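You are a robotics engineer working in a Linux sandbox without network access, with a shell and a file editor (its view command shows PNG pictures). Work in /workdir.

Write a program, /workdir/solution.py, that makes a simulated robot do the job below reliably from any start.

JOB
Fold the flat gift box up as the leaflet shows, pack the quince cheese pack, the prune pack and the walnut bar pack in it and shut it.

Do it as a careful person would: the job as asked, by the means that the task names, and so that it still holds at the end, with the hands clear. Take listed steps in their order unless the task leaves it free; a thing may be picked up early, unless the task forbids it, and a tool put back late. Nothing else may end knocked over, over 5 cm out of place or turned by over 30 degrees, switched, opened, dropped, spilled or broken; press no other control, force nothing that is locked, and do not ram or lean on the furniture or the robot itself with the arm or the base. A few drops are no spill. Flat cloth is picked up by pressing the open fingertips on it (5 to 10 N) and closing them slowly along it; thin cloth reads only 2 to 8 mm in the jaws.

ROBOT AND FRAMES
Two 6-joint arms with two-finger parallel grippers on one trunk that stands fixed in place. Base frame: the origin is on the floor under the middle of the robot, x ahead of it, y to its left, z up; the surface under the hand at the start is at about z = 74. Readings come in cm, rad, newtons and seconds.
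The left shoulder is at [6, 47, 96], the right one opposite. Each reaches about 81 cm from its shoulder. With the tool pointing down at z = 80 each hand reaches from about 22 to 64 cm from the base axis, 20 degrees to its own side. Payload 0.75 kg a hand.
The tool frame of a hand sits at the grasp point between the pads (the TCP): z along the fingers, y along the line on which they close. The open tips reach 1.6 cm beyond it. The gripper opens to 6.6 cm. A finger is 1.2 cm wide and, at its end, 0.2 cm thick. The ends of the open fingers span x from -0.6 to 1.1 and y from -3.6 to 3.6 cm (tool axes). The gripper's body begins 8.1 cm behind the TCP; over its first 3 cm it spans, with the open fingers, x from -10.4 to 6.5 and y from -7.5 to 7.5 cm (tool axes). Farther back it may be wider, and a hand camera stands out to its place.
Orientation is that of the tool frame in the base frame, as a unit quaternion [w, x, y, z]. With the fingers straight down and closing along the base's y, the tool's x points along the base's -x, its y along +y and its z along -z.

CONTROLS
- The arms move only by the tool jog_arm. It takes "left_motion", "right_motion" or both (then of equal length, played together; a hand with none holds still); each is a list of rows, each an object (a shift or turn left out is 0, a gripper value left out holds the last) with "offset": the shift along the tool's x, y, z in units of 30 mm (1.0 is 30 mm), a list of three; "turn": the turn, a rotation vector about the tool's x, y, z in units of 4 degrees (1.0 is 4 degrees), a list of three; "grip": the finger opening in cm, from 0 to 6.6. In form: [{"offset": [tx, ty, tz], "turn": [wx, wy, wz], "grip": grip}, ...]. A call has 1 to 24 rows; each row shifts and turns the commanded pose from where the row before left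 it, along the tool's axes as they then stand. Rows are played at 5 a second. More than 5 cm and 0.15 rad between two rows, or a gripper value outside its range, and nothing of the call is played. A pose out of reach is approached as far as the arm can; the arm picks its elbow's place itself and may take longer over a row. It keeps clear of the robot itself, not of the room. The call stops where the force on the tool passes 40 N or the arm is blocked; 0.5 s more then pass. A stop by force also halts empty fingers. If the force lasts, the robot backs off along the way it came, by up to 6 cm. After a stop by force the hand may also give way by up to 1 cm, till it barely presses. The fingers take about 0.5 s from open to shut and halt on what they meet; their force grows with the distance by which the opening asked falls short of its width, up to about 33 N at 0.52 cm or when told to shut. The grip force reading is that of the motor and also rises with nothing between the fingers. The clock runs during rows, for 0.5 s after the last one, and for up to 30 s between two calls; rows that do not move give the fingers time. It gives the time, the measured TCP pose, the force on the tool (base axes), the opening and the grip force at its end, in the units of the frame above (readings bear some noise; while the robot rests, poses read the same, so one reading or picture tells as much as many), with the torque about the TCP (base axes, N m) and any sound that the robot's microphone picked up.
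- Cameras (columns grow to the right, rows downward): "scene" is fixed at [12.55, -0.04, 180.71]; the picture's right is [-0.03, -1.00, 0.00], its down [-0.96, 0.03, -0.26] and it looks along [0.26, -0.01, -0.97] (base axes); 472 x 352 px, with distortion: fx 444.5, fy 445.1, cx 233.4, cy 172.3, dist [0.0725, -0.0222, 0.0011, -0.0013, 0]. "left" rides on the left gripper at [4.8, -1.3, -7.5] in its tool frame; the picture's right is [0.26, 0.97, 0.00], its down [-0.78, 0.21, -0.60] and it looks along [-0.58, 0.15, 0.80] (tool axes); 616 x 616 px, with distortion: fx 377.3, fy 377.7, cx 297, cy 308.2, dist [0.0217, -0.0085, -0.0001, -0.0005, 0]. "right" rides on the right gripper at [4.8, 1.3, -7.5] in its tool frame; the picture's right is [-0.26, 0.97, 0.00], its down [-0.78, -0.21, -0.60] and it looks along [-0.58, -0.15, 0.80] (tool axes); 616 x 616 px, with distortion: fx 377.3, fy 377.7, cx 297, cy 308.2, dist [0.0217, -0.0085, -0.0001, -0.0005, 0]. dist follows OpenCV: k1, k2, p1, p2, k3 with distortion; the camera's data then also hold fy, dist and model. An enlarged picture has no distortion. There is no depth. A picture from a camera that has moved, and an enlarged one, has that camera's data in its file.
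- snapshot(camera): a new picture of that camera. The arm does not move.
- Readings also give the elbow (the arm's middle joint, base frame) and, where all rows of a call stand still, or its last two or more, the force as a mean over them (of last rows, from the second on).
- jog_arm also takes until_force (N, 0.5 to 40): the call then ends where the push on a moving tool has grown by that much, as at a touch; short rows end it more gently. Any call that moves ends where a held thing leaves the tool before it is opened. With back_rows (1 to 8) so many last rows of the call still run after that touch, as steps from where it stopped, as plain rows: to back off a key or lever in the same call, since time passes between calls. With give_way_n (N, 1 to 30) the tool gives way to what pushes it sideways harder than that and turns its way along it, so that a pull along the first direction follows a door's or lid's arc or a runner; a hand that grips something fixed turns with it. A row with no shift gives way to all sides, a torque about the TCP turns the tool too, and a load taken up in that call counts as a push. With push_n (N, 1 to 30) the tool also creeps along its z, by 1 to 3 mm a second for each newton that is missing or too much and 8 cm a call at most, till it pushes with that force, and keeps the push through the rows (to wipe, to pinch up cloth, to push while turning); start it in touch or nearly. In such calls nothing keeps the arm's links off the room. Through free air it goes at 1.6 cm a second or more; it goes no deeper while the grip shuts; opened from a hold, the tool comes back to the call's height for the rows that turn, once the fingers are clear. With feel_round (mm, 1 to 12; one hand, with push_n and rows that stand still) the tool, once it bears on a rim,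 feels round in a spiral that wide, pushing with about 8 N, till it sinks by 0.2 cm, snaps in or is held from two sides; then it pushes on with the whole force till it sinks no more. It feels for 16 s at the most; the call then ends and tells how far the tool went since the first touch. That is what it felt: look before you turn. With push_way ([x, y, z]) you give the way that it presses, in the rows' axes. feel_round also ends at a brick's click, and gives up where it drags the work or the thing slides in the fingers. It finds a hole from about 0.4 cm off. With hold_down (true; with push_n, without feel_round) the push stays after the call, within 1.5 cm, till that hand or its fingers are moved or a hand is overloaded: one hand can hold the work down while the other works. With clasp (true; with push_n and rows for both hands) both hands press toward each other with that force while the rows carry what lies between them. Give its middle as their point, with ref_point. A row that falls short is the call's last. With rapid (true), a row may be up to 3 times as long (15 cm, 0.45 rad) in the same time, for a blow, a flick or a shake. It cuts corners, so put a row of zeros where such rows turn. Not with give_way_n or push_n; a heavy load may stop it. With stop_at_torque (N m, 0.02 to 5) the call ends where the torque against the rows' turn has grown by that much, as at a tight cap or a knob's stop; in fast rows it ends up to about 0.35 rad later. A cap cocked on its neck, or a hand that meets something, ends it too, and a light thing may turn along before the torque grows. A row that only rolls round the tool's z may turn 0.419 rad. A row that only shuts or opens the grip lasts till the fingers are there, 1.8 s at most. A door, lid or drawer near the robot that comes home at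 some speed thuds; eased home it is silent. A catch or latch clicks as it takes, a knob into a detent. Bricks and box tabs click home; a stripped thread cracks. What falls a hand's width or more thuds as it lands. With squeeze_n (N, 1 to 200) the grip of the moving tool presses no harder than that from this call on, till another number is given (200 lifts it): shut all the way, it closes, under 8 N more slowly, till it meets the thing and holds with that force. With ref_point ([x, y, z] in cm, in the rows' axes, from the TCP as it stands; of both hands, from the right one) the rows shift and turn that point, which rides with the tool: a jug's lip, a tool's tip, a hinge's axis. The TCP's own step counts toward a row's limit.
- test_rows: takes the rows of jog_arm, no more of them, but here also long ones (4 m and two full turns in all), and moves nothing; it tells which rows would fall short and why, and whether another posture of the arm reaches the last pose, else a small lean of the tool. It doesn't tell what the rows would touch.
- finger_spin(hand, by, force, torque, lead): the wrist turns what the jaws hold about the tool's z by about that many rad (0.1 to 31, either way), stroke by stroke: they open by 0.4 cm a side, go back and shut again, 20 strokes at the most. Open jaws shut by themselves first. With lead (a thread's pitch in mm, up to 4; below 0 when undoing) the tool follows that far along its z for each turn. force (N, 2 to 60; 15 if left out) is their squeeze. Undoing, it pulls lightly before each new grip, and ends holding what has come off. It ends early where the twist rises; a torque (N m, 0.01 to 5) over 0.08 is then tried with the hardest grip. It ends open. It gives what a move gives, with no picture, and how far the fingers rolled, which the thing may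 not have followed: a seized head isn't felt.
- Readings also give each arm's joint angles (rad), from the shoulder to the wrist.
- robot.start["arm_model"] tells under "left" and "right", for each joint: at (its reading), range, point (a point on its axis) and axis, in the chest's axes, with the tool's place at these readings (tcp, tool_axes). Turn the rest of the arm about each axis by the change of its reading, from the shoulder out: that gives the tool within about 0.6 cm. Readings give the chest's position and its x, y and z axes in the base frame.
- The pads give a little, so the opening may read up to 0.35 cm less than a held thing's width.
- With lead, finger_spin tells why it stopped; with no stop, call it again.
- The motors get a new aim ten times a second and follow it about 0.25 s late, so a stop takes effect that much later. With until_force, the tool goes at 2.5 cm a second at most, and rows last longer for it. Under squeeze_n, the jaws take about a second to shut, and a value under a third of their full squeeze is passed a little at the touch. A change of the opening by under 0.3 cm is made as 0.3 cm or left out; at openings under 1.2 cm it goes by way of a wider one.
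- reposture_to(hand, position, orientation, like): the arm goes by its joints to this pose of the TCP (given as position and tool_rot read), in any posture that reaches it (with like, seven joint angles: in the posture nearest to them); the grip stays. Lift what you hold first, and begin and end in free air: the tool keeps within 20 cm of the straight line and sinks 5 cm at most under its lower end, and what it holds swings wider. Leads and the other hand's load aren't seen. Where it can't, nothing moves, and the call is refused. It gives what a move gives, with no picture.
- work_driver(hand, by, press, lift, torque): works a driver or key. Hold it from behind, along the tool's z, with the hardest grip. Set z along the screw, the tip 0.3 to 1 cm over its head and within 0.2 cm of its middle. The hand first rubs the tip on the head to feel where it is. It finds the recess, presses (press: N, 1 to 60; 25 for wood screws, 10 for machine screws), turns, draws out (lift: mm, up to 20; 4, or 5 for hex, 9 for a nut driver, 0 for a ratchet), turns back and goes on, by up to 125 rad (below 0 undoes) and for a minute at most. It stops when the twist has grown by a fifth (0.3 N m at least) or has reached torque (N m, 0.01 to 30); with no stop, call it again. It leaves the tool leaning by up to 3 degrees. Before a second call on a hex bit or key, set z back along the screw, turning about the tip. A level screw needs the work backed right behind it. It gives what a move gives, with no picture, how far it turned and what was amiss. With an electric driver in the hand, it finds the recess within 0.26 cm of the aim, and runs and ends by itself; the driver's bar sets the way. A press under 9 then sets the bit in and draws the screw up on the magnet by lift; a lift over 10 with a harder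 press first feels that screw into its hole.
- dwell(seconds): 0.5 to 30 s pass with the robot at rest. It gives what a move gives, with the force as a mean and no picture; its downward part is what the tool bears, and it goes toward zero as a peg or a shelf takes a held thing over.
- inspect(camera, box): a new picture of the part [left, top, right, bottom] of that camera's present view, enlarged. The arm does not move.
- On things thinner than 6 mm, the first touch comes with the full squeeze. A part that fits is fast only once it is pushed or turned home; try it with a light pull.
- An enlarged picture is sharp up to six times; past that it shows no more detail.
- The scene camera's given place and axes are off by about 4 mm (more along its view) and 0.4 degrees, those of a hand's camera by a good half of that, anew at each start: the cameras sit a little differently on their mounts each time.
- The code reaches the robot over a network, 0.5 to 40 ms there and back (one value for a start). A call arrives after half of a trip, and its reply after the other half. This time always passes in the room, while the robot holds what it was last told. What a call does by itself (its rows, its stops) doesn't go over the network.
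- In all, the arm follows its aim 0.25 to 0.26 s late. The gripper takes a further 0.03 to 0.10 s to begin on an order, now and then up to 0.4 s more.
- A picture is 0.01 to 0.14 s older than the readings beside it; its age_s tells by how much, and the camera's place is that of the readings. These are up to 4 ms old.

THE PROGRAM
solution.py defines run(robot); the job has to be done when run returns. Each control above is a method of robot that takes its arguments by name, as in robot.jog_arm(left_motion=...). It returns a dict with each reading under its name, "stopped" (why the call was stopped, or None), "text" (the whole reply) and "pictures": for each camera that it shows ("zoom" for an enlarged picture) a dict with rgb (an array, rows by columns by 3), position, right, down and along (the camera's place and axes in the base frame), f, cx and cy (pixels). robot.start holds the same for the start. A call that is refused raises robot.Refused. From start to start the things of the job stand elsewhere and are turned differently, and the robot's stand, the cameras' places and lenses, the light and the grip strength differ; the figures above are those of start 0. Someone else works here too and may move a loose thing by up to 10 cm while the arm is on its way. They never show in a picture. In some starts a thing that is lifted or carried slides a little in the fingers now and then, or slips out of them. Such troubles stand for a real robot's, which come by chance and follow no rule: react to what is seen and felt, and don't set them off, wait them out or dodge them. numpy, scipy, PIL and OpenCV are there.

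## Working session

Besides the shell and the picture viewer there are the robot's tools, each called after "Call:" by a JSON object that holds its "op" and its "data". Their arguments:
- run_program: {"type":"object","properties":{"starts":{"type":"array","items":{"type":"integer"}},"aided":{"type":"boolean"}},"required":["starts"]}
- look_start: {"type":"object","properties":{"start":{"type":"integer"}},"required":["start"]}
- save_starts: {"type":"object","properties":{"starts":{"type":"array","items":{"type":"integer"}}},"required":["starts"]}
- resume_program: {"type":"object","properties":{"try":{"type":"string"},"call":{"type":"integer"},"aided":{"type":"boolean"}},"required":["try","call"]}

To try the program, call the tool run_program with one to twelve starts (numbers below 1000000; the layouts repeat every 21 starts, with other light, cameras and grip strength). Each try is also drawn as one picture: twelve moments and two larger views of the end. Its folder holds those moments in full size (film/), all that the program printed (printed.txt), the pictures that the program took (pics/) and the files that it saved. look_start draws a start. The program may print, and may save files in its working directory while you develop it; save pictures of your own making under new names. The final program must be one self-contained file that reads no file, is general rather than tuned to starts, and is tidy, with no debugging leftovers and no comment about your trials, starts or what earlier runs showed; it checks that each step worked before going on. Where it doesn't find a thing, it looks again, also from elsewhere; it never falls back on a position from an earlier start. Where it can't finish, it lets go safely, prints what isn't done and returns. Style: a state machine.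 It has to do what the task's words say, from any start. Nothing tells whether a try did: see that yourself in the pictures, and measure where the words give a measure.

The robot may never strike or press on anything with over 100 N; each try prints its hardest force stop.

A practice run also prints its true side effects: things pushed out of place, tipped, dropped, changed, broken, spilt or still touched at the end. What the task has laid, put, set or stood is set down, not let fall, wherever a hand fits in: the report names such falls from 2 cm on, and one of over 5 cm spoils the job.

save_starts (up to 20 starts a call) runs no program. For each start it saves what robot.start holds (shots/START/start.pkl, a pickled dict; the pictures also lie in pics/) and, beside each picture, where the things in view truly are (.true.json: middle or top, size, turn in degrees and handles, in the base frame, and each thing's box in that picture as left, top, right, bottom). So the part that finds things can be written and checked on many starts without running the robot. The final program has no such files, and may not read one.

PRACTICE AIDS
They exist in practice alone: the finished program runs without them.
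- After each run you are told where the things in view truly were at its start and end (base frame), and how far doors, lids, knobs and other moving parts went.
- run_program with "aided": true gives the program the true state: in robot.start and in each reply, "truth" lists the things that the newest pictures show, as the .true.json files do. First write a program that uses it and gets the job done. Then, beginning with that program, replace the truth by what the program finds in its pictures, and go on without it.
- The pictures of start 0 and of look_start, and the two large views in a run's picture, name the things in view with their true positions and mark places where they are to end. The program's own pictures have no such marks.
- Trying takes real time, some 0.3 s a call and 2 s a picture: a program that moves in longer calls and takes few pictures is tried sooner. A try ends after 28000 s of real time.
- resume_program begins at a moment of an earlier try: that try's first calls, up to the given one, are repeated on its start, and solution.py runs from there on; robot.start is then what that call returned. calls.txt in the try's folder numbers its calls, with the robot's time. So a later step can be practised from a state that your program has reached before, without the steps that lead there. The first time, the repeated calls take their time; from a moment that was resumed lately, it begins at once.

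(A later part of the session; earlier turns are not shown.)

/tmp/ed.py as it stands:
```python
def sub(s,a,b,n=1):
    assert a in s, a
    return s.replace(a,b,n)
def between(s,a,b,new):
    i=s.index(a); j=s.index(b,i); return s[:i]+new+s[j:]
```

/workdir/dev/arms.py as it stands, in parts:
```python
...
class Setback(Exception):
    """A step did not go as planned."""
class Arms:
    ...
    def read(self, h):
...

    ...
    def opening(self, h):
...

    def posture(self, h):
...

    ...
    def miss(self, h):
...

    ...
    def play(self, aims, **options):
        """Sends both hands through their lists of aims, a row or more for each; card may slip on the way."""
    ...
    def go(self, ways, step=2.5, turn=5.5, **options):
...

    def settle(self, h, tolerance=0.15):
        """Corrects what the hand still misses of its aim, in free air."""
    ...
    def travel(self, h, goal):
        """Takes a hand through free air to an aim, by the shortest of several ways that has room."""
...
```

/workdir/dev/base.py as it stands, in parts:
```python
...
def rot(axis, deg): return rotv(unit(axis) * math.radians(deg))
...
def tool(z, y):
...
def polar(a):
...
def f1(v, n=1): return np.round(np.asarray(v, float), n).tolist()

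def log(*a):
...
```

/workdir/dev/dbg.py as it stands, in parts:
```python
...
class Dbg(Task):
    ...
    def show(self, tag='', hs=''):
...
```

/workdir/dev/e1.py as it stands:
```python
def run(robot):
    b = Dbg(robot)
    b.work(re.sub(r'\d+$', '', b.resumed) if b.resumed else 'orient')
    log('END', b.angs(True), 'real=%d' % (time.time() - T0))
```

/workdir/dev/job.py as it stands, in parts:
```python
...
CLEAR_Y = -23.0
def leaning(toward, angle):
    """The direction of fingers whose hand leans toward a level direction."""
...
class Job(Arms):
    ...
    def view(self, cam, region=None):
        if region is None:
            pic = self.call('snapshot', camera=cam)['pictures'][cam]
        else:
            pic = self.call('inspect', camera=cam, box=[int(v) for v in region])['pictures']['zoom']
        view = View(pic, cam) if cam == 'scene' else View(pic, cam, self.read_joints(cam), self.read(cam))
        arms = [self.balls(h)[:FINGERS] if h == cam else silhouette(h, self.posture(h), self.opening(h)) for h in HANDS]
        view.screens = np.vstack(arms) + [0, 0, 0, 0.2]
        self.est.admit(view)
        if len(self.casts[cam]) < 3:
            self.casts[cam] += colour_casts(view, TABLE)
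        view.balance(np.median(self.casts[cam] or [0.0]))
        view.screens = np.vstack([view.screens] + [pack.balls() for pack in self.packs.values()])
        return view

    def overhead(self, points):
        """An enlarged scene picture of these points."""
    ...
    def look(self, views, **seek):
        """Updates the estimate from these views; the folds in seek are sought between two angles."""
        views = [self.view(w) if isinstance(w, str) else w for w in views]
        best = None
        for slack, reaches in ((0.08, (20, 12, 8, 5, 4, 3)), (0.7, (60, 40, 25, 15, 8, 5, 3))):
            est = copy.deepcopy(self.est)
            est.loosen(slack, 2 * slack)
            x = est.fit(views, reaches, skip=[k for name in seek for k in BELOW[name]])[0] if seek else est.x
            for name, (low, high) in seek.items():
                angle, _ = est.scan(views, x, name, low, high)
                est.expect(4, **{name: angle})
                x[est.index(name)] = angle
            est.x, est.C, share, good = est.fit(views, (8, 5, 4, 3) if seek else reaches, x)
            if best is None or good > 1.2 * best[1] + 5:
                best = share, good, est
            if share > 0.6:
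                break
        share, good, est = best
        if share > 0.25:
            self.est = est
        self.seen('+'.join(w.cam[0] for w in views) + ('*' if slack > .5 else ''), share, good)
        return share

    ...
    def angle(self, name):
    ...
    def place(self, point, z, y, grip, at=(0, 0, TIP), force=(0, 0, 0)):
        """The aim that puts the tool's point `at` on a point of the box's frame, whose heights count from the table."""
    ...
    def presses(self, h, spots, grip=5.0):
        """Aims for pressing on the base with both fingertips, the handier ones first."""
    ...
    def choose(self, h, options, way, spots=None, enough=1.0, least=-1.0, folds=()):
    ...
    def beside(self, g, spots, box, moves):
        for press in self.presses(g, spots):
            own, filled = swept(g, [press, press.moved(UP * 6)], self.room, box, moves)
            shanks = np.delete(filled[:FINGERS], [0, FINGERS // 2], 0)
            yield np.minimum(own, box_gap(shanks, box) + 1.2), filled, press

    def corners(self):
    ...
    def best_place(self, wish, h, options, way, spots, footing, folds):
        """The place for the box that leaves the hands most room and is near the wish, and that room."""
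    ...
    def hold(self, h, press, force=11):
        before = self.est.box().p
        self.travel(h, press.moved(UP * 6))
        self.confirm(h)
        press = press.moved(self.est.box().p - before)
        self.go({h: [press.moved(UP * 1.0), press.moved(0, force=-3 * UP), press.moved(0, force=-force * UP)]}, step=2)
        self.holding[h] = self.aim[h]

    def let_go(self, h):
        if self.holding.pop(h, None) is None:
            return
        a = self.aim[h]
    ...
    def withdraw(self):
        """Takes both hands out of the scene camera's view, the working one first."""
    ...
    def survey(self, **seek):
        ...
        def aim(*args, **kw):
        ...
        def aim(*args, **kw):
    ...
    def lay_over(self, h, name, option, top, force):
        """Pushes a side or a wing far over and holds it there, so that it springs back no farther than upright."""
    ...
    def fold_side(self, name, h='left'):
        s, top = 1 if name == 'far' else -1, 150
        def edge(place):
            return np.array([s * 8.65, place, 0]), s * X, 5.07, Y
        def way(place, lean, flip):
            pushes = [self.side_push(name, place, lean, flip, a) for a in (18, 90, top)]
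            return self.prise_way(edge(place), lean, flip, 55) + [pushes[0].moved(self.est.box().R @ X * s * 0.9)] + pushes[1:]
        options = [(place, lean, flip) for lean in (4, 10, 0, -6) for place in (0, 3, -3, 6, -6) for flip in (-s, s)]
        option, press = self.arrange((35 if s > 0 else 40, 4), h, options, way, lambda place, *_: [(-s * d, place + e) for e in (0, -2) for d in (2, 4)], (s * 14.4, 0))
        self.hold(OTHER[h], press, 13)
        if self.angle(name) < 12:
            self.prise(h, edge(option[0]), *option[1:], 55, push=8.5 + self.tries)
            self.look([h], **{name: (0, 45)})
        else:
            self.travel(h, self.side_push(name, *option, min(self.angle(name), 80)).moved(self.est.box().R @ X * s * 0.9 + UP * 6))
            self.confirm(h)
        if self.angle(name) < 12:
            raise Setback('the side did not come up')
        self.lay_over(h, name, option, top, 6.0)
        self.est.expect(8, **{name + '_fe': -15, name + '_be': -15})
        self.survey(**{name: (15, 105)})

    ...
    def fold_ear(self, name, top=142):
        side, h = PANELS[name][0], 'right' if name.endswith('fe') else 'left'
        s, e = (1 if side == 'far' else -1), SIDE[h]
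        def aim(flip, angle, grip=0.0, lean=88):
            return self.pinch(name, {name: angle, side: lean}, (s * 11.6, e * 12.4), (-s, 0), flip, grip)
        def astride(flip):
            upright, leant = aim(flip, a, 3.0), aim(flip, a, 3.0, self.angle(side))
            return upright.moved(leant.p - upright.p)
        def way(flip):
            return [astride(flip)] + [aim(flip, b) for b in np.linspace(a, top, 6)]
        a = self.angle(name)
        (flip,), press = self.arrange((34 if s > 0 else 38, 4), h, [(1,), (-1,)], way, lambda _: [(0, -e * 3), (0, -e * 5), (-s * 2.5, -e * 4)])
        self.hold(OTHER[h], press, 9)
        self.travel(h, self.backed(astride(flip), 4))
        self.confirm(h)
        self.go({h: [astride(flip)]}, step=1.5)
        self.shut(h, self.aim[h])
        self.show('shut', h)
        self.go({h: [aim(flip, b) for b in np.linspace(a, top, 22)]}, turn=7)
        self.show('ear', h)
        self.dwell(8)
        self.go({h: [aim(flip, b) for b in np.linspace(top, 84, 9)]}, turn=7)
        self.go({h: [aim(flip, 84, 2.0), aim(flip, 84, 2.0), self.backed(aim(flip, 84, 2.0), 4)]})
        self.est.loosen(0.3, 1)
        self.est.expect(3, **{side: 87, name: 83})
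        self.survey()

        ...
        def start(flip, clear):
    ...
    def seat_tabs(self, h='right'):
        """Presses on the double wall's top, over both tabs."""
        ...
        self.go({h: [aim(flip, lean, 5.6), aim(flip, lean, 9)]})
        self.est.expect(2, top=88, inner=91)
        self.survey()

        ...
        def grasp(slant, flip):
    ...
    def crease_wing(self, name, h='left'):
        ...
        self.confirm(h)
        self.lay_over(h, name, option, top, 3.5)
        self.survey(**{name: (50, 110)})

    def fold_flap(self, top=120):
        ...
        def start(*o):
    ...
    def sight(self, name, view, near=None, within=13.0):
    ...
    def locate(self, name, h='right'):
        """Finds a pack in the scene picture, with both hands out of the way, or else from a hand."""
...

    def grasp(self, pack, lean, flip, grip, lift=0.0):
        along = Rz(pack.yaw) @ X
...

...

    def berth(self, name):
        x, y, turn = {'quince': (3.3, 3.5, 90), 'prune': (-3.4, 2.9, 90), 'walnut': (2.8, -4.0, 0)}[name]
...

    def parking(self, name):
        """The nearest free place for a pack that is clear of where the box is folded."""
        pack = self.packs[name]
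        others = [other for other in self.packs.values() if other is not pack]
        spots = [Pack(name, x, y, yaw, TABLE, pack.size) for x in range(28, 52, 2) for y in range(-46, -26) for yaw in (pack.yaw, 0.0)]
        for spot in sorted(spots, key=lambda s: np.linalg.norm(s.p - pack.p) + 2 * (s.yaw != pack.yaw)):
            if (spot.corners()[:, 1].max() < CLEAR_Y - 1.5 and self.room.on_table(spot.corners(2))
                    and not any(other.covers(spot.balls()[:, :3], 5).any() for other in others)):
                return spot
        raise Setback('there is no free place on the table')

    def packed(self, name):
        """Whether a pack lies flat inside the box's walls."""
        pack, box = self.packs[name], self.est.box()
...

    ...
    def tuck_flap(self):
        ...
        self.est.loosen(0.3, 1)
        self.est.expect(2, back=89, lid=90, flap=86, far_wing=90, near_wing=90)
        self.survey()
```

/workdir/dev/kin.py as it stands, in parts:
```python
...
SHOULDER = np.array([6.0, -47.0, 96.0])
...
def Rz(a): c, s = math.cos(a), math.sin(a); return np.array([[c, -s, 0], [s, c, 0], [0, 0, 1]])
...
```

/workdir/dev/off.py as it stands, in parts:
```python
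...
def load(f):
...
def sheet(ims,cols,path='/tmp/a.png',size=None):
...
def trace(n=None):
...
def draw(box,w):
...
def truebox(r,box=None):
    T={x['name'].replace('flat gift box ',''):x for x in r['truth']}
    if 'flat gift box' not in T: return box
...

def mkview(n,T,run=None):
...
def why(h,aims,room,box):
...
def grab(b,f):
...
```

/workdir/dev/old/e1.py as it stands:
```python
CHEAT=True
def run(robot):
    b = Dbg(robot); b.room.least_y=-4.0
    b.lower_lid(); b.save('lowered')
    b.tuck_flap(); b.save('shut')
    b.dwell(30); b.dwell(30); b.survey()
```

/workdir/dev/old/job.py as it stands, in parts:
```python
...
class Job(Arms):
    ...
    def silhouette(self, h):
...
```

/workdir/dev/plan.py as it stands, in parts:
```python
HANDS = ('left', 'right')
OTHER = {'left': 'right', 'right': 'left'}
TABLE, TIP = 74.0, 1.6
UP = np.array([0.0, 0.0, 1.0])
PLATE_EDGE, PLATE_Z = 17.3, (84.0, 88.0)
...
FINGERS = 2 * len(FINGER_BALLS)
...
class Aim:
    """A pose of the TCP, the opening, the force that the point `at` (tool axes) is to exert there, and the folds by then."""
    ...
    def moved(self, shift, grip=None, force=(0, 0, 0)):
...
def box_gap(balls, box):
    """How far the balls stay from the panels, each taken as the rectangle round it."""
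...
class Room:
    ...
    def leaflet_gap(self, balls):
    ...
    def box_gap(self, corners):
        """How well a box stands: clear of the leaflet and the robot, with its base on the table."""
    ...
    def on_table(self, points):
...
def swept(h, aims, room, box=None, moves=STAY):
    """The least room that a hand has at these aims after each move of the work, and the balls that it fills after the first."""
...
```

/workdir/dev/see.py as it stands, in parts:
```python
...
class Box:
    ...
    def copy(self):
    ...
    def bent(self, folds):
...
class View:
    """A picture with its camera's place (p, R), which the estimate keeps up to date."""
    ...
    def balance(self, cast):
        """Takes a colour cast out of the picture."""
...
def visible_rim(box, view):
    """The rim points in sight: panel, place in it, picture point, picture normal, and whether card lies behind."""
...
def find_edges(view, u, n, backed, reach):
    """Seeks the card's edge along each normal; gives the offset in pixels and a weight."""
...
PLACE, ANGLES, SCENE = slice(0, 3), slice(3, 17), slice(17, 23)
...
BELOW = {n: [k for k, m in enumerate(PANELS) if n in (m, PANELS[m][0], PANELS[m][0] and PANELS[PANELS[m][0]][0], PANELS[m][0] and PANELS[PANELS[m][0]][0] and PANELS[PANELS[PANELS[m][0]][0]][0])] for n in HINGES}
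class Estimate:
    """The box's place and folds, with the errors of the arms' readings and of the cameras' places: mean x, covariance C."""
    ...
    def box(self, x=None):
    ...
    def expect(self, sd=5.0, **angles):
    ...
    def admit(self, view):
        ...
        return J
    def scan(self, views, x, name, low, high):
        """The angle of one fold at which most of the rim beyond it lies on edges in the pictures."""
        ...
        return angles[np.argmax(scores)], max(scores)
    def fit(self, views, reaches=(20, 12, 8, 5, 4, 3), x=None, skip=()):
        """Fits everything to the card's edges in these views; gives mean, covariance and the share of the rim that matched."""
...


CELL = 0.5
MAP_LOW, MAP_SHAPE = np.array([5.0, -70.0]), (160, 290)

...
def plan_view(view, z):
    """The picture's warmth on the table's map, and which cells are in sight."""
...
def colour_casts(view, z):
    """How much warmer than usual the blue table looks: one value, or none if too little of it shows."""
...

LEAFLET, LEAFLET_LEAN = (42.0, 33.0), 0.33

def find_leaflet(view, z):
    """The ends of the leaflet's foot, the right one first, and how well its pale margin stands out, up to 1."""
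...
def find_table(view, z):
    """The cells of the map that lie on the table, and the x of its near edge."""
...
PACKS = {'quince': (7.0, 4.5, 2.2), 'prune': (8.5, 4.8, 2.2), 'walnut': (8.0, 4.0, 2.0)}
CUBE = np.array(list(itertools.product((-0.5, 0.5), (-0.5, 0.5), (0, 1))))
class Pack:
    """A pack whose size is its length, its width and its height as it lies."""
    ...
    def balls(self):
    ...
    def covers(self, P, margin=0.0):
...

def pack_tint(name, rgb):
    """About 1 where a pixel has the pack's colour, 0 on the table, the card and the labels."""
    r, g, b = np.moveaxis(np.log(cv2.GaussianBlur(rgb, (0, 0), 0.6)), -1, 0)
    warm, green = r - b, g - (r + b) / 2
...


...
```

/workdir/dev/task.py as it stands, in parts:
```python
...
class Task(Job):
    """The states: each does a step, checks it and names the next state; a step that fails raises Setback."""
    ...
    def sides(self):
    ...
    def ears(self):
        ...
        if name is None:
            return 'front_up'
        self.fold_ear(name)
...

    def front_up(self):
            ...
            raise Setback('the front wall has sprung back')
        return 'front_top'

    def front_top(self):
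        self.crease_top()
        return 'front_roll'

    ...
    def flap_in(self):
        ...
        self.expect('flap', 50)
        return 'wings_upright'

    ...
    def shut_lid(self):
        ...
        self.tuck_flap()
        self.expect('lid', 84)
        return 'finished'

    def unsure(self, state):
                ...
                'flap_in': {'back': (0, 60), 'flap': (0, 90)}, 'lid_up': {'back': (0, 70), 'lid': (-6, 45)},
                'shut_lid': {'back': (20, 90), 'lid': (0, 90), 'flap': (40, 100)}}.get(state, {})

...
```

View /tmp/a.png

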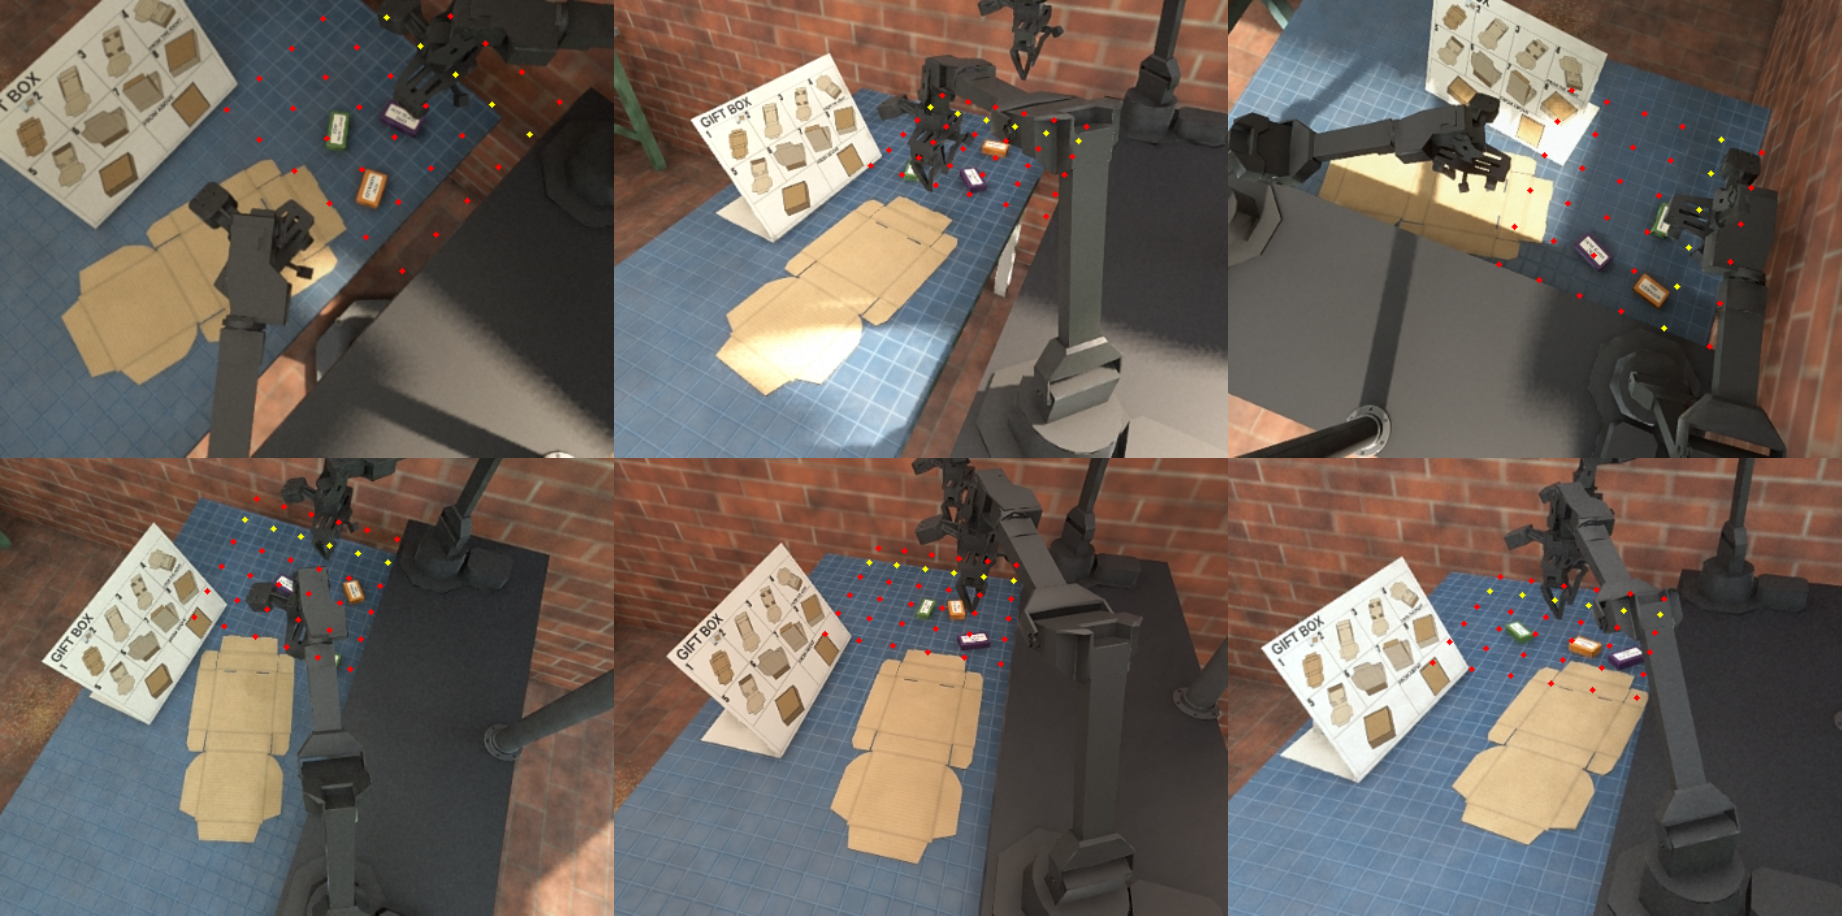

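```bash
cd /workdir/dev; cp *.py old/; python3 - <<'E'
exec(open('/tmp/ed.py').read())
s=open('job.py').read()
s=between(s,"    def grasp(self, pack, lean","    def berth(self",'''    def grasp(self, pack, style, grip, lift=0.0):
        """The aim astride a pack: the hand leans along it, and rolls toward the shoulder where reach is short."""
        lean, roll, flip = style
        along = Rz(pack.yaw) @ X
        across = np.cross(UP, along)
        R = rot(along, math.copysign(roll, across @ (pack.p - SHOULDER))) @ tool(leaning(along, lean), flip * across)
        middle = pack.p + UP * (pack.size[2] - 0.9 + 0.4 * abs(polar(lean)[1]) + 2.4 * polar(roll)[1] + lift)
        return Aim(middle - R[:, 2] * 0.8, R, grip)

    def transfer(self, pack, goal, style, turns):
        """The aims that carry a pack to its goal, no higher than other packs and the box demand."""
        box, aims, (lean, roll, flip) = self.est.box(), [], style
        turn = (goal.yaw - pack.yaw + math.pi / 2) % math.pi - math.pi / 2 + turns * math.pi
        for t in np.linspace(0, 1, 2 + int(max(np.linalg.norm(goal.p - pack.p) / 2, abs(turn) / 0.13))):
            there = Pack(pack.name, *(pack.p + t * (goal.p - pack.p))[:2], pack.yaw + t * turn, TABLE, pack.size)
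            free = np.linalg.norm(np.maximum(np.abs((there.p - box.p) @ box.R)[:2] - 9.3, 0)) - 5
            lift = np.clip(9.5 - free, 3.6, 7.6) if self.angle('far') > 45 else 3.6
            aims.append(self.grasp(there, (lean, roll * (1 - t), flip), 0.0, lift))
        return aims, Pack(pack.name, *goal.p[:2], pack.yaw + turn, goal.p[2], pack.size)

    def pick(self, name, style, h='right'):
        """Looks at a pack from above until it lies still, and takes it by its sides."""
        pack = self.packs[name]
        wide = min(6.6, pack.size[1] + (2.0 if pack.p[2] == TABLE else 1.3))
        for _ in range(3):
            hover = self.grasp(pack, style, wide, 9)
            self.travel(h, hover.moved(hover.R[:, 0] * 2))
            seen, share = self.sight(name, self.view(h), pack)
            if share <= 0.7:
                raise Setback(f'the {name} pack is not where it was')
            seen.yaw = pack.yaw + (seen.yaw - pack.yaw + math.pi / 2) % math.pi - math.pi / 2
            pack, shift = seen, np.linalg.norm(seen.p - pack.p)
            if shift < 2:
                break
        self.go({h: [self.grasp(pack, style, wide, 3)]})
        self.settle(h, 0.25)
        self.go({h: [self.grasp(pack, style, wide)]}, step=1.5)
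        self.play({h: [self.grasp(pack, style, 0.0)] * 6}, squeeze_n=15)
        self.show('grasp', h)
        if abs(self.opening(h) - pack.size[1] + 0.1) > 0.45 + style[1] / 50:
            raise Setback(f'the {name} pack is not between the fingers')
        self.carrying = True
        return self.packs.pop(name)

    def move_pack(self, name, goal_of, h='right'):
        pack = self.packs[name]
        def way(style, turns):
            aims, goal = self.transfer(pack, goal_of(), style, turns)
            ends = [aims[-1], self.grasp(goal, (style[0], 0, style[2]), 6.0)]
            return [self.grasp(pack, style, 6.6, 9), self.grasp(pack, style, 6.6)] + aims[::3] + ends
        options = [((lean, roll, flip), turns) for roll in (0, 8, 15) for lean in (0, 12, -12, 24, -24, 35, -35) for turns in (0, 1, -1) for flip in (1, -1)]
        room, option, _ = self.choose(h, options, way, enough=1.2, least=-0.3)
        log('   pack', name, room, option)
        if option is None:
            raise Setback(f'the {name} pack is out of reach')
        aims, goal = self.transfer(self.pick(name, option[0]), goal_of(), *option)
        style = option[0][0], 0, option[0][2]
        self.go({h: aims}, turn=8)
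        if goal.p[2] > TABLE:
            self.packs[name] = Pack(name, *goal.p[:2], goal.yaw, TABLE + 7.6)
            self.look([h])
            aims, goal = self.transfer(goal, goal_of(), style, 0)
        self.go({h: [aims[-1], self.grasp(goal, style, 0.0, 3)]})
        self.settle(h, 0.25)
        self.go({h: [self.grasp(goal, style, 0.0, 0.5), self.grasp(goal, style, 0.0).moved(0, force=-2 * UP)]}, step=1)
        self.show('down', h)
        self.carrying, self.packs[name] = False, goal
        loose = self.grasp(goal, style, goal.size[1] + 0.9)
        self.play({h: [loose] * 3}, squeeze_n=200)
        self.go({h: [loose.moved(UP * 5), self.grasp(goal, style, 6.6, 9)]})
        del self.packs[name]
        if self.sight(name, self.view(h), goal)[1] <= 0.7:
            self.locate(name)

''')
s=between(s,"    def parking(self","    def packed(self",'''    def parking(self, name):
        """The nearest free place for a pack that is clear of where the box is folded."""
        pack = self.packs[name]
        others = [other for other in self.packs.values() if other is not pack]
        spots = [Pack(name, x, y, yaw, TABLE, pack.size) for x in range(27, 57) for y in range(-46, -26) for yaw in (pack.yaw, 0.0, math.pi / 2)]
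        spots.sort(key=lambda spot: np.linalg.norm(spot.p - pack.p) + 2 * (spot.yaw != pack.yaw))
        for gap_to_others, spot in itertools.product((1.5, 0.3), spots):
            if (spot.corners()[:, 1].max() < CLEAR_Y - 1.5 and self.room.on_table(spot.corners(1)) and self.room.leaflet_gap(spot.balls()) > 6
                    and not any(spot.crowds(other, gap_to_others) for other in others)):
                return spot
        raise Setback('there is no free place on the table')

''')
s=sub(s,"""        self.hold(OTHER[h], press, 13)
        self.est.expect(2, back=0, lid=0)
""","""        self.hold(OTHER[h], press, 13)
        back = self.angle('back')
        self.est.expect(2, back=0, lid=0)
""")
s=sub(s,"""        self.lay_over(h, name, option, top, 3.5)
""","""        self.lay_over(h, name, option, top, 3.5)
        self.est.expect(4, back=back)
""")
s=sub(s,"name + '_fe': -15, name + '_be': -15","name + '_fe': -9, name + '_be': -9")
s=sub(s,"self.est.expect(2, top=88, inner=91)","self.est.expect(2, top=84, inner=96)")
open('job.py','w').write(s)
s=open('see.py').read()
s=sub(s,'''

def pack_tint(''','''
    def crowds(self, other, margin):
        """Whether one of two packs lies on the other, or where a finger comes down beside it."""
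        def claim(pack):
            outline = np.array([[u, v, 0] for u in np.linspace(-0.5, 0.5, 7) for v in (-0.5, 0, 0.5)]) * pack.size
            fingers = np.array([[u, s * (pack.size[1] / 2 + v), 0] for u in (-1.5, 1.5) for v in (1.0, 2.0) for s in (1, -1)])
            return pack.p + np.vstack([outline, fingers]) @ Rz(pack.yaw).T
        return self.covers(claim(other), margin).any() or other.covers(claim(self), margin).any()


def pack_tint(''')
s=sub(s,'''LEAFLET, LEAFLET_LEAN =''','''def stray_card(view, box, table):
    """The area of the table, in square centimetres, that card hides just beyond the outline of a shut box."""
    warm, seen = plan_view(view, box.p[2])
    outlines = []
    for margin in (0.7, 5.0):
        P = box.p + (CUBE * (np.array(SHUT_SIZE) + [2 * margin, 2 * margin, margin])) @ box.R.T
        P = view.p + (P - view.p) * ((box.p[2] - view.p[2]) / (P[:, 2] - view.p[2]))[:, None]
        hull = cv2.convexHull(np.round((P[:, :2] - MAP_LOW)[:, ::-1] / CELL * 16).astype(np.int32))
        outlines.append(cv2.fillConvexPoly(np.zeros(MAP_SHAPE, np.uint8), hull, 1, shift=4) > 0)
    return ((warm > 0.3) & seen & table & outlines[1] & ~outlines[0]).sum() * CELL ** 2


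LEAFLET, LEAFLET_LEAN =''')
s=sub(s,"CELL = 0.5\n","CELL, SHUT_SIZE = 0.5, (17.6, 18.6, 5.3)\n")
open('see.py','w').write(s)
E
cat > /tmp/t1.py <<'E'
exec(open('/workdir/dev/off.py').read())
import time
for n in range(21):
    f=sorted(glob.glob(f'/workdir/shots/{n}/pics/*scene*.true.json'))[0]
    T=json.load(open(f)); T=T if isinstance(T,list) else T.get('things',T)
    st=pickle.load(open(f'/workdir/shots/{n}/start.pkl','rb'))
    class R: Refused=ValueError; start=st
    b=Task(R); w=View(st['pictures']['scene'],'scene'); w.screens=np.vstack([silhouette(h,b.posture(h),6.6) for h in HANDS])
    w.balance(np.median(colour_casts(w,TABLE) or [0]))
    b.room.foot,_=find_leaflet(w,TABLE); b.room.top,e=find_table(w,TABLE); b.room.near_edge=max(e,PLATE_EDGE)
    for x in T:
        if 'pack' in x['name']: nm=x['name'].split()[0]; b.packs[nm]=Pack(nm,*x['centre'][:2],math.radians(x['yaw']),TABLE)
        elif x['name']=='flat gift box': b.est.x[:3]=*x['centre'][:2],math.radians(x['yaw'])
    out=''; t=time.time()
    def stop(name,style): raise StopIteration(style)
    b.pick=stop; msgs=[]; log=lambda *a: msgs.append(a)
    for name in sorted(PACKS,key=lambda k:b.packs[k].p[1]):
        if b.packs[name].corners()[:,1].max()>CLEAR_Y:
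            try: spot=b.parking(name); b.move_pack(name,lambda:spot)
            except StopIteration: out+=f' {name[0]}->({spot.p[0]:.0f},{spot.p[1]:.0f},{math.degrees(spot.yaw):.0f}) {msgs[-1][2]:.1f}{msgs[-1][3]}'; b.packs[name]=spot
            except Setback as e: out+=f' {name[0]} FAIL {e}'
    out+=' |'
    b.est.x[:3]=37.5,-5.5,0; b.est.expect(far=89,near=89,far_fe=90,near_fe=90,far_be=88,near_be=88,front=90,top=84,inner=96,back=42,lid=15,flap=68,far_wing=92,near_wing=92)
    for name in PACKS:
        try: b.move_pack(name,lambda:b.berth(name))
        except StopIteration: out+=f' {msgs[-1][2]:.1f}{msgs[-1][3]}'
        except Setback as e: out+=f' {name[0]} FAIL {e}'
    print(n,out.replace(', ',','),'%.1fs'%(time.time()-t))
E
cd /tmp; python3 t1.py
```

```text
0  w->(34,-29,-78) 1.2((0,0,1),0) q->(44,-28,-172) 1.2((0,0,1),0) | 1.2((0,0,-1),0) 1.2((0,0,1),0) 1.2((0,0,1),0) 0.0s
1  p->(54,-29,-25) 1.2((0,0,1),0) q->(27,-28,-13) 1.2((0,0,1),0) | 1.2((0,0,1),0) 1.2((0,0,1),0) 1.2((0,0,1),0) 0.0s
2  | 1.2((12,0,-1),1) 1.2((0,0,1),0) 1.2((0,0,1),0) 0.1s
3  p->(28,-29,-88) 1.2((0,0,1),0) q->(39,-28,-167) 1.2((0,0,1),0) | 1.2((0,0,-1),0) 1.2((0,0,1),0) 1.2((0,0,1),0) 0.1s
4  p->(35,-27,0) 1.2((0,0,-1),0) w->(45,-27,0) 1.2((0,0,1),0) | 1.2((0,0,1),0) 1.2((0,0,1),0) 1.2((0,0,1),0) 0.0s
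5  q->(30,-28,-164) 1.2((0,0,1),0) w->(42,-29,80) 1.2((0,0,1),0) | 1.2((0,0,-1),0) 1.2((0,0,1),0) 1.2((0,0,1),0) 0.0s
6  q->(35,-27,1) 1.2((0,0,1),0) w->(52,-29,-28) 1.2((0,0,1),0) | 1.2((0,0,1),0) 1.2((0,0,1),0) 1.2((0,0,1),0) 0.0s
7  q->(34,-36,14) 1.2((0,0,1),0) | 1.2((0,0,1),0) 1.2((0,0,-1),0) 1.2((0,0,-1),0) 0.1s
8  w->(29,-29,144) 1.2((0,0,1),0) | 1.2((0,0,1),0) 1.2((0,0,-1),0) 1.2((0,0,1),0) 0.1s
9  w->(49,-27,0) 1.2((0,0,1),0) q->(33,-29,-65) 1.2((0,0,1),0) | 1.2((0,0,1),0) 1.2((0,0,-1),0) 1.2((0,0,1),0) 0.0s
10  q->(27,-29,92) 1.0((-35,0,1),0) | 1.2((0,0,1),0) 1.2((0,0,1),0) 1.2((0,0,-1),0) 0.6s
11  q->(27,-29,-26) 1.2((0,0,1),0) w->(43,-29,82) 1.2((0,0,1),0) | 1.2((0,0,1),0) 1.2((0,0,1),0) 1.2((0,0,1),0) 0.0s
12  w->(30,-27,0) 0.1((-35,0,-1),0) | 1.2((0,0,1),0) 1.2((0,0,1),0) 1.2((0,0,1),0) 0.7s
13  q->(27,-29,146) 1.2((0,0,-1),0) p->(37,-29,-95) 1.2((0,0,1),0) w->(54,-29,131) 1.2((0,8,1),0) | 1.2((0,0,-1),0) 1.2((0,0,1),0) 1.2((0,0,1),0) 0.3s
14  q->(46,-29,-124) 1.2((0,0,-1),0) | 1.2((0,0,1),0) 1.2((0,0,1),0) 1.2((0,0,1),0) 0.2s
15  w->(56,-29,30) 1.2((0,0,1),0) q->(34,-27,0) 1.2((0,0,1),0) | 1.2((0,0,1),0) 1.2((0,0,1),0) 1.2((0,0,1),0) 0.1s
16  p->(51,-27,0) 1.2((0,0,1),0) w->(56,-37,104) 1.2((-12,15,1),0) | 1.2((0,0,-1),0) 1.2((0,0,1),0) 1.2((0,0,1),0) 1.0s
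17  w->(33,-28,159) 1.2((0,0,1),0) p->(43,-33,-62) 1.2((0,0,1),0) | 1.2((0,0,1),0) 1.2((0,0,1),0) 1.2((0,0,1),0) 0.1s
18  p->(27,-29,90) 1.2((0,0,-1),0) | 1.2((0,0,1),0) 1.2((0,0,1),0) 1.2((0,0,-1),0) 0.0s
19  q->(37,-28,161) 1.2((0,0,1),0) p->(40,-37,44) 1.2((0,0,1),0) | 1.2((0,0,1),0) 1.2((0,0,1),0) 1.2((0,0,1),0) 0.1s
20  | 1.2((0,0,1),0) 1.2((0,0,1),0) 1.2((0,0,1),0) 0.0s
```

```bash
cd /workdir/dev; python3 - <<'E'
exec(open('/tmp/ed.py').read())
s=open('job.py').read()
s=sub(s,'''the hand leans along it, and rolls toward the shoulder where reach is short."""''','''the hand may lean along it and roll a little about it."""''')
s=sub(s,"""        across = np.cross(UP, along)
        R = rot(along, math.copysign(roll, across @ (pack.p - SHOULDER))) @ tool(leaning(along, lean), flip * across)
""","""        R = rot(along, roll) @ tool(leaning(along, lean), flip * np.cross(UP, along))
""")
s=sub(s,"2.4 * polar(roll)[1] + lift","2.4 * abs(polar(roll)[1]) + lift")
s=sub(s,"0.45 + style[1] / 50","0.45 + abs(style[1]) / 50")
s=sub(s,"""        options = [((lean, roll, flip), turns) for roll in (0, 8, 15) for lean in (0, 12, -12, 24, -24, 35, -35) for turns in (0, 1, -1) for flip in (1, -1)]
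""","""        styles = sorted(itertools.product(range(-36, 37, 12), range(-16, 17, 8), (1, -1)), key=lambda s: abs(s[0]) + 2.6 * abs(s[1]))
        options = list(itertools.product(styles, (0, 1, -1)))
""")
s=sub(s,"for x in range(27, 57)","for x in range(29, 55)")
open('job.py','w').write(s)
E
cd /tmp; python3 t1.py | grep -v "^[0-9]* .*| 1.2((0,0.*0.[0-2]s$"; cat > /tmp/t2.py <<'E'
exec(open('/workdir/dev/off.py').read())
import re,os
src=open('/workdir/dev/job.py').read()
for run,d in ((44,'044_start2'),(44,'044_start0')):
  for ck in sorted(glob.glob(f'/workdir/runs/{d}/ck_*.pkl'),key=lambda f:int(re.findall(r'(\d+)\.pkl',f)[0])):
    st=re.sub(r'\d+\.pkl','',ck.split('ck_')[1])
    if st not in ('sides','ears','front_up','front_top','front_roll','wings_upright'): continue
    RESUME=(st,base64.b64encode(open(ck,'rb').read()))
    class R: Refused=ValueError; start=pickle.loads(open(ck,'rb').read())['last']
    b=Dbg(R)
    try: a,k=grab(b,lambda b:getattr(b,st)())
    except KeyError: continue
    out=''
    for m in (1.2,0.8,0.4):
        def beside(g,spots,box,moves):
            for press in b.presses(g, spots):
                own, filled = swept(g, [press, press.moved(UP * 6)], b.room, box, moves)
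                shanks = np.delete(filled[:FINGERS], [0, FINGERS // 2], 0)
                yield np.minimum(own, box_gap(shanks, box) + m), filled, press
        b.beside=beside
        room,opt,press=b.choose(a[1],a[2],a[3],a[4],1.3,folds=k.get('folds',()))
        bp=b.best_place(a[0],a[1],a[2],a[3],a[4],a[5] if len(a)>5 else None,k.get('folds',()))
        out+=f' | {room:.1f} best {bp[1]:.1f}'
    print(d[-6:],ck.split('ck_')[1][:-4],f1(b.est.x[:3],1),out)
E
python3 /tmp/t2.py
```

```text
2  | 1.2((12,0,1),-1) 1.2((0,0,1),0) 1.2((0,0,1),0) 0.1s
16  p->(51,-27,0) 1.2((0,0,1),0) w->(54,-37,104) 1.2((-12,-16,1),0) | 1.2((0,0,1),-1) 1.2((0,0,1),0) 1.2((0,0,1),0) 0.7s
start2 sides26 [32.5, 3.8, 0.2]  | 1.3 best 1.7 | 1.3 best 1.7 | 1.3 best 1.4
start2 sides49 [32.4, 4.6, 0.2]  | -2.6 best 1.0 | -2.6 best 0.7 | -2.6 best 0.4
start2 ears87 [40.8, 9.9, -0.1]  | 0.9 best 1.8 | 0.9 best 1.8 | 0.9 best 1.7
start2 ears104 [40.9, 9.8, -0.1]  | 0.7 best 0.9 | 0.4 best 0.9 | 0.4 best 0.9
start2 ears142 [40.9, 10.3, -0.1]  | -9.0 best 1.6 | -9.0 best 1.6 | -9.0 best 1.2
start2 ears190 [34.7, 4.6, -0.0]  | 1.3 best 1.8 | 1.3 best 1.8 | 1.3 best 1.4
start2 front_up207 [34.6, 4.4, -0.0]  | 1.3 best 1.5 | 1.1 best 1.2 | 1.0 best 1.1
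start2 front_top230 [34.5, 4.2, -0.0]  | 1.3 best 1.2 | 1.0 best 1.2 | 0.9 best 1.0
start2 front_roll246 [34.2, 3.9, -0.0]  | 1.1 best 1.1 | 1.1 best 1.1 | 0.9 best 0.9
start2 wings_upright350 [37.9, -3.6, -0.1]  | 1.3 best 1.8 | 1.3 best 1.8 | 1.3 best 1.6
start2 wings_upright368 [37.7, -3.8, -0.1]  | 0.3 best 1.8 | 0.3 best 1.8 | 0.3 best 1.6
start0 sides67 [37.9, 10.4, 0.2]  | -0.2 best 1.8 | -0.2 best 1.8 | -0.2 best 1.4
start0 sides104 [42.9, 5.0, -0.1]  | -9.0 best 0.9 | -9.0 best 0.9 | -9.0 best 0.9
start0 ears141 [35.3, 9.9, 0.1]  | -9.0 best 1.8 | -9.0 best 1.8 | -9.0 best 1.7
start0 ears183 [34.9, 4.7, 0.0]  | 1.3 best 1.8 | 1.3 best 1.8 | 1.3 best 1.7
start0 ears199 [35.0, 4.8, 0.0]  | 0.2 best 1.8 | 0.2 best 1.8 | 0.2 best 1.5
start0 ears229 [39.3, 4.3, -0.2]  | 0.9 best 1.7 | 0.8 best 1.7 | 0.7 best 1.4
start0 front_up258 [39.5, 3.6, -0.1]  | 1.1 best 1.5 | 0.9 best 1.2 | 0.7 best 1.1
start0 front_top281 [39.4, 3.1, -0.1]  | 0.7 best 1.2 | 0.7 best 1.1 | 0.5 best 1.0
start0 front_roll310 [35.8, 4.3, -0.0]  | 1.0 best 1.0 | 1.0 best 1.0 | 0.6 best 0.9
start0 wings_upright404 [36.0, 4.3, -0.0]  | -0.1 best 1.8 | -0.1 best 1.8 | -0.1 best 1.6
start0 wings_upright469 [36.5, -4.6, 0.1]  | -0.4 best 1.8 | -0.4 best 1.8 | -0.4 best 1.6
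```

```bash
cd /workdir/dev; python3 - <<'E'
exec(open('/tmp/ed.py').read())
s=open('job.py').read()
s=sub(s,"box_gap(shanks, box) + 1.2), filled","box_gap(shanks, box) + 0.7), filled")
s=sub(s,"[(0, -e * 3), (0, -e * 5), (-s * 2.5, -e * 4)]","[(0, -e * 3), (0, -e * 5), (-s * 2.5, -e * 4), (-s * 3, -e), (-s * 5, -e * 3)]")
s=sub(s,"""        self.holding[h] = self.aim[h]

    def let_go""","""        self.holding[h] = self.aim[h]
        if self.miss(h)[2] > 1.1:
            raise Setback('the holding fingers did not get down')

    def let_go""")
s=sub(s,"""            for name, (low, high) in seek.items():
                angle, _ = est.scan(views, x, name, low, high)
                est.expect(4""","""            for name, angle in est.scan(views, x, seek).items():
                est.expect(4""")
s=sub(s,"""        self.est.expect(2, back=89, lid=90, flap=86, far_wing=90, near_wing=90)
        self.survey()
""","""        self.est.expect(2, back=88, lid=91, flap=88, far_wing=92, near_wing=92, far=89, near=89, far_be=89, near_be=89)
        self.survey()

    def flush(self, h='right'):
        \"\"\"Whether the box keeps within the outline of a shut one, seen from above and from its side.\"\"\"
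        views = [self.overhead(Pack('box', *self.est.x[PLACE], TABLE, SHUT_SIZE).corners(5))]
        aims = [self.place([-d, -4, 17], leaning(-X, lean), flip * Y, 6.6) for d, lean, flip in ((4, 20, 1), (1, 10, 1), (8, 20, 1))]
        _, option, _ = self.choose(h, [(a,) for a in aims], lambda a: [a], least=0.5)
        if option is not None:
            self.travel(h, *option)
            views.append(self.view(h))
            self.withdraw()
        self.look(views)
        strays = [stray_card(self.est.admit(view), self.est.box(), self.room.top) for view in views]
        log('   stray', strays)
        return max(strays) < 10
""")
open('job.py','w').write(s)
s=open('see.py').read()
s=between(s,"    def scan(self","    def fit(self",'''    def scan(self, views, x, ranges):
        """The angles of these folds, each within its range, at which most of the rim beyond them lies on edges in the pictures."""
        beyond = [k for name in ranges for k in BELOW[name]]
        def score(angles):
            box, total = self.box(x).bent(angles), 0.0
            for view in views:
                k, _, u, n, backed = visible_rim(box, view)
                m = np.isin(k, beyond)
                if m.any():
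                    off, weight = find_edges(view, u[m], n[m], backed[m], 7)
                    total += (weight * np.exp(-(off / 4.5) ** 2) - 0.15 * (1 - 0.6 * backed[m])).sum()
            return total
        steps = [np.arange(low, high + 1, 3.0 * len(ranges)) for low, high in ranges.values()]
        return max((dict(zip(ranges, angles)) for angles in itertools.product(*steps)), key=score) if ranges else {}
''')
open('see.py','w').write(s)
s=open('task.py').read()
s=sub(s,"""        self.expect('lid', 84)
""","""        if not self.flush():
            raise Setback('the lid does not lie flush')
""")
s=sub(s,"'shut_lid': {'back': (20, 90), 'lid': (0, 90), 'flap': (40, 100)}}","'shut_lid': {'back': (30, 90), 'lid': (6, 92)}}")
open('task.py','w').write(s)
E
cat > /tmp/t3.py <<'E'
exec(open('/workdir/dev/off.py').read())
import time
for d,ck,ns in (('044_start0','shut_lid564',(567,589)),('044_start2','shut_lid498',(502,527))):
    f=f'/workdir/runs/{d}/ck_{ck}.pkl'; RESUME=('x',base64.b64encode(open(f,'rb').read()))
    class R: Refused=ValueError; start=pickle.loads(open(f,'rb').read())['last']
    b=Dbg(R); T=trace(d)
    for n in ns:
        w=mkview(n,T,d); b.est.x=T[-1][5].copy() if n==ns[1] else T[n+1][5].copy(); b.est.admit(w); w.balance(np.median(b.casts['scene']))
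        t=time.time(); print(d,n,stray_card(w,b.est.box(),b.room.top),b.est.scan([w],b.est.x,{'back':(30,90),'lid':(6,92)}),'%.1f'%(time.time()-t))
    for dd,lean,flip in ((4,20,1),(1,10,1),(8,20,1)):
        a=b.place([-dd,-4,17],leaning(-X,lean),flip*Y,6.6); why('right',[a],b.room,b.est.box())
        cam=a.p+a.R@[4.8,1.3,-7.5]; ax=a.R@[-.58,-.15,.8]; print('   cam',f1((cam-b.est.box().p)),f1(ax,2))
E
cd /tmp; python3 t3.py
```

```text
044_start0 567 92.0 {'back': np.float64(48.0), 'lid': np.float64(6.0)} 2.3
044_start0 589 0.0 {'back': np.float64(84.0), 'lid': np.float64(90.0)} 2.3
  ease 7.8 plate 12.0(ball 12) leaflet 38.4 table 22.6 box 18.5 [1.06, 0.3, 1.67, -0.36, 1.03, 1.22] [33.6, -10.1, 92.5]
   cam [-11.6, -2.7, 23.8] [0.82, -0.15, -0.55]
  ease 8.9 plate 16.0(ball 12) leaflet 33.0 table 23.9 box 19.4 [0.93, 0.4, 1.47, -0.15, 1.17, 0.99] [36.8, -10.1, 92.6]
   cam [-7.3, -2.7, 25.0] [0.71, -0.15, -0.69]
  ease 7.8 plate 9.9(ball 12) leaflet 42.0 table 22.6 box 19.7 [1.14, 0.25, 1.75, -0.37, 1.03, 1.32] [29.6, -10.1, 92.5]
   cam [-15.6, -2.7, 23.8] [0.82, -0.15, -0.55]
044_start2 502 139.5 {'back': np.float64(48.0), 'lid': np.float64(6.0)} 2.4
044_start2 527 21.25 {'back': np.float64(90.0), 'lid': np.float64(90.0)} 2.3
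  ease 7.6 plate 11.0(ball 12) leaflet 19.8 table 22.6 box 18.5 [1.09, 0.25, 1.74, -0.36, 1.01, 1.24] [31.8, -10.9, 92.5]
   cam [-11.6, -2.9, 23.8] [0.82, -0.14, -0.55]
  ease 8.9 plate 14.8(ball 12) leaflet 14.4 table 23.9 box 19.4 [0.95, 0.35, 1.55, -0.15, 1.14, 1.0] [35.1, -10.8, 92.6]
   cam [-7.3, -2.8, 25.0] [0.71, -0.14, -0.69]
  ease 7.6 plate 9.3(ball 12) leaflet 23.5 table 22.6 box 19.7 [1.18, 0.2, 1.81, -0.38, 1.01, 1.34] [27.8, -10.9, 92.5]
   cam [-15.6, -2.9, 23.8] [0.82, -0.14, -0.55]
```

```bash
cd /tmp; cat > t4.py <<'E'
exec(open('/workdir/dev/off.py').read())
ims=[]
for d,n in (('044_start0',589),('044_start2',527),('044_start2',502)):
    T=trace(d); w=mkview(n,T,d); e=Estimate(); e.x=T[min(n+1,len(T)-1)][5].copy(); e.admit(w)
    im=draw(e.box(),w); ims.append(cv2.resize(im,(630,470)))
sheet(ims,3)
E
python3 t4.py
```

```text
(no output)
```

View /tmp/a.png

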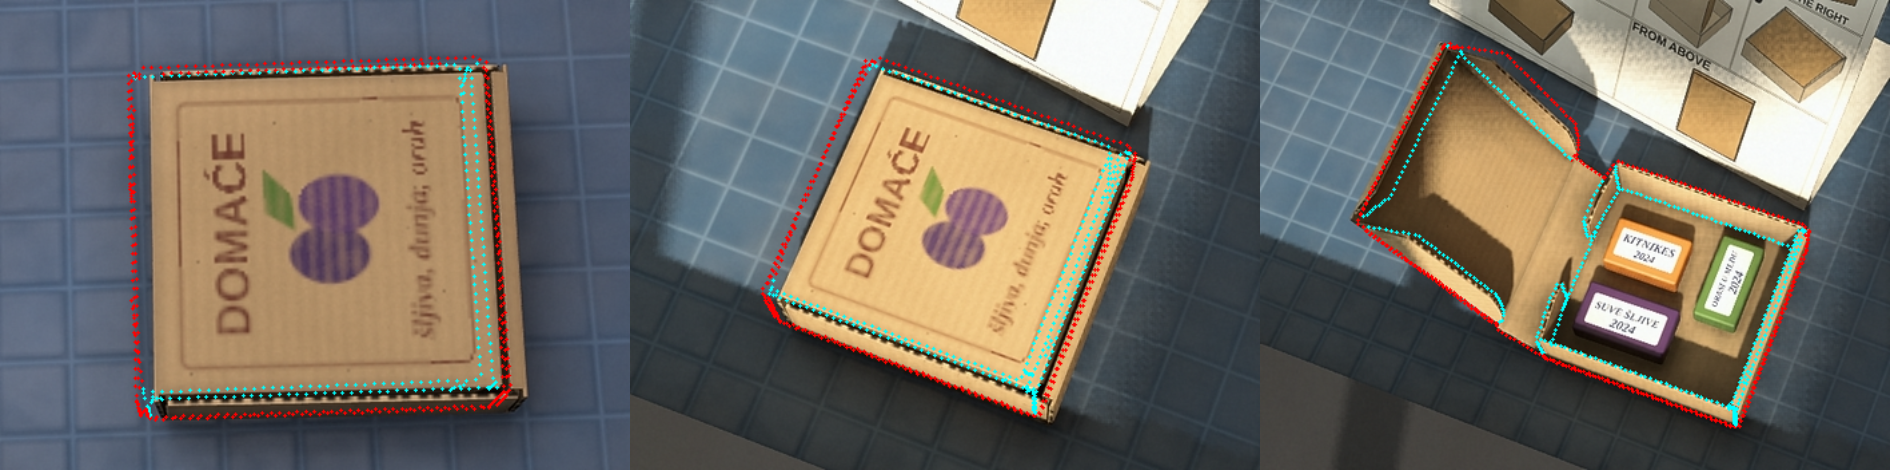

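```bash
cd /workdir/dev; python3 - <<'E'
exec(open('/tmp/ed.py').read())
s=open('job.py').read()
s=sub(s,"aims = [self.place([-d, -4, 17], leaning(-X, lean), flip * Y, 6.6) for d, lean, flip in ((4, 20, 1), (1, 10, 1), (8, 20, 1))]","aims = [self.place([-d, -4, 16], -UP, Y, 6.6) for d in (11, 8, 5)]")
open('job.py','w').write(s)
E
./mk e1.py
```

```text
(no output)
```

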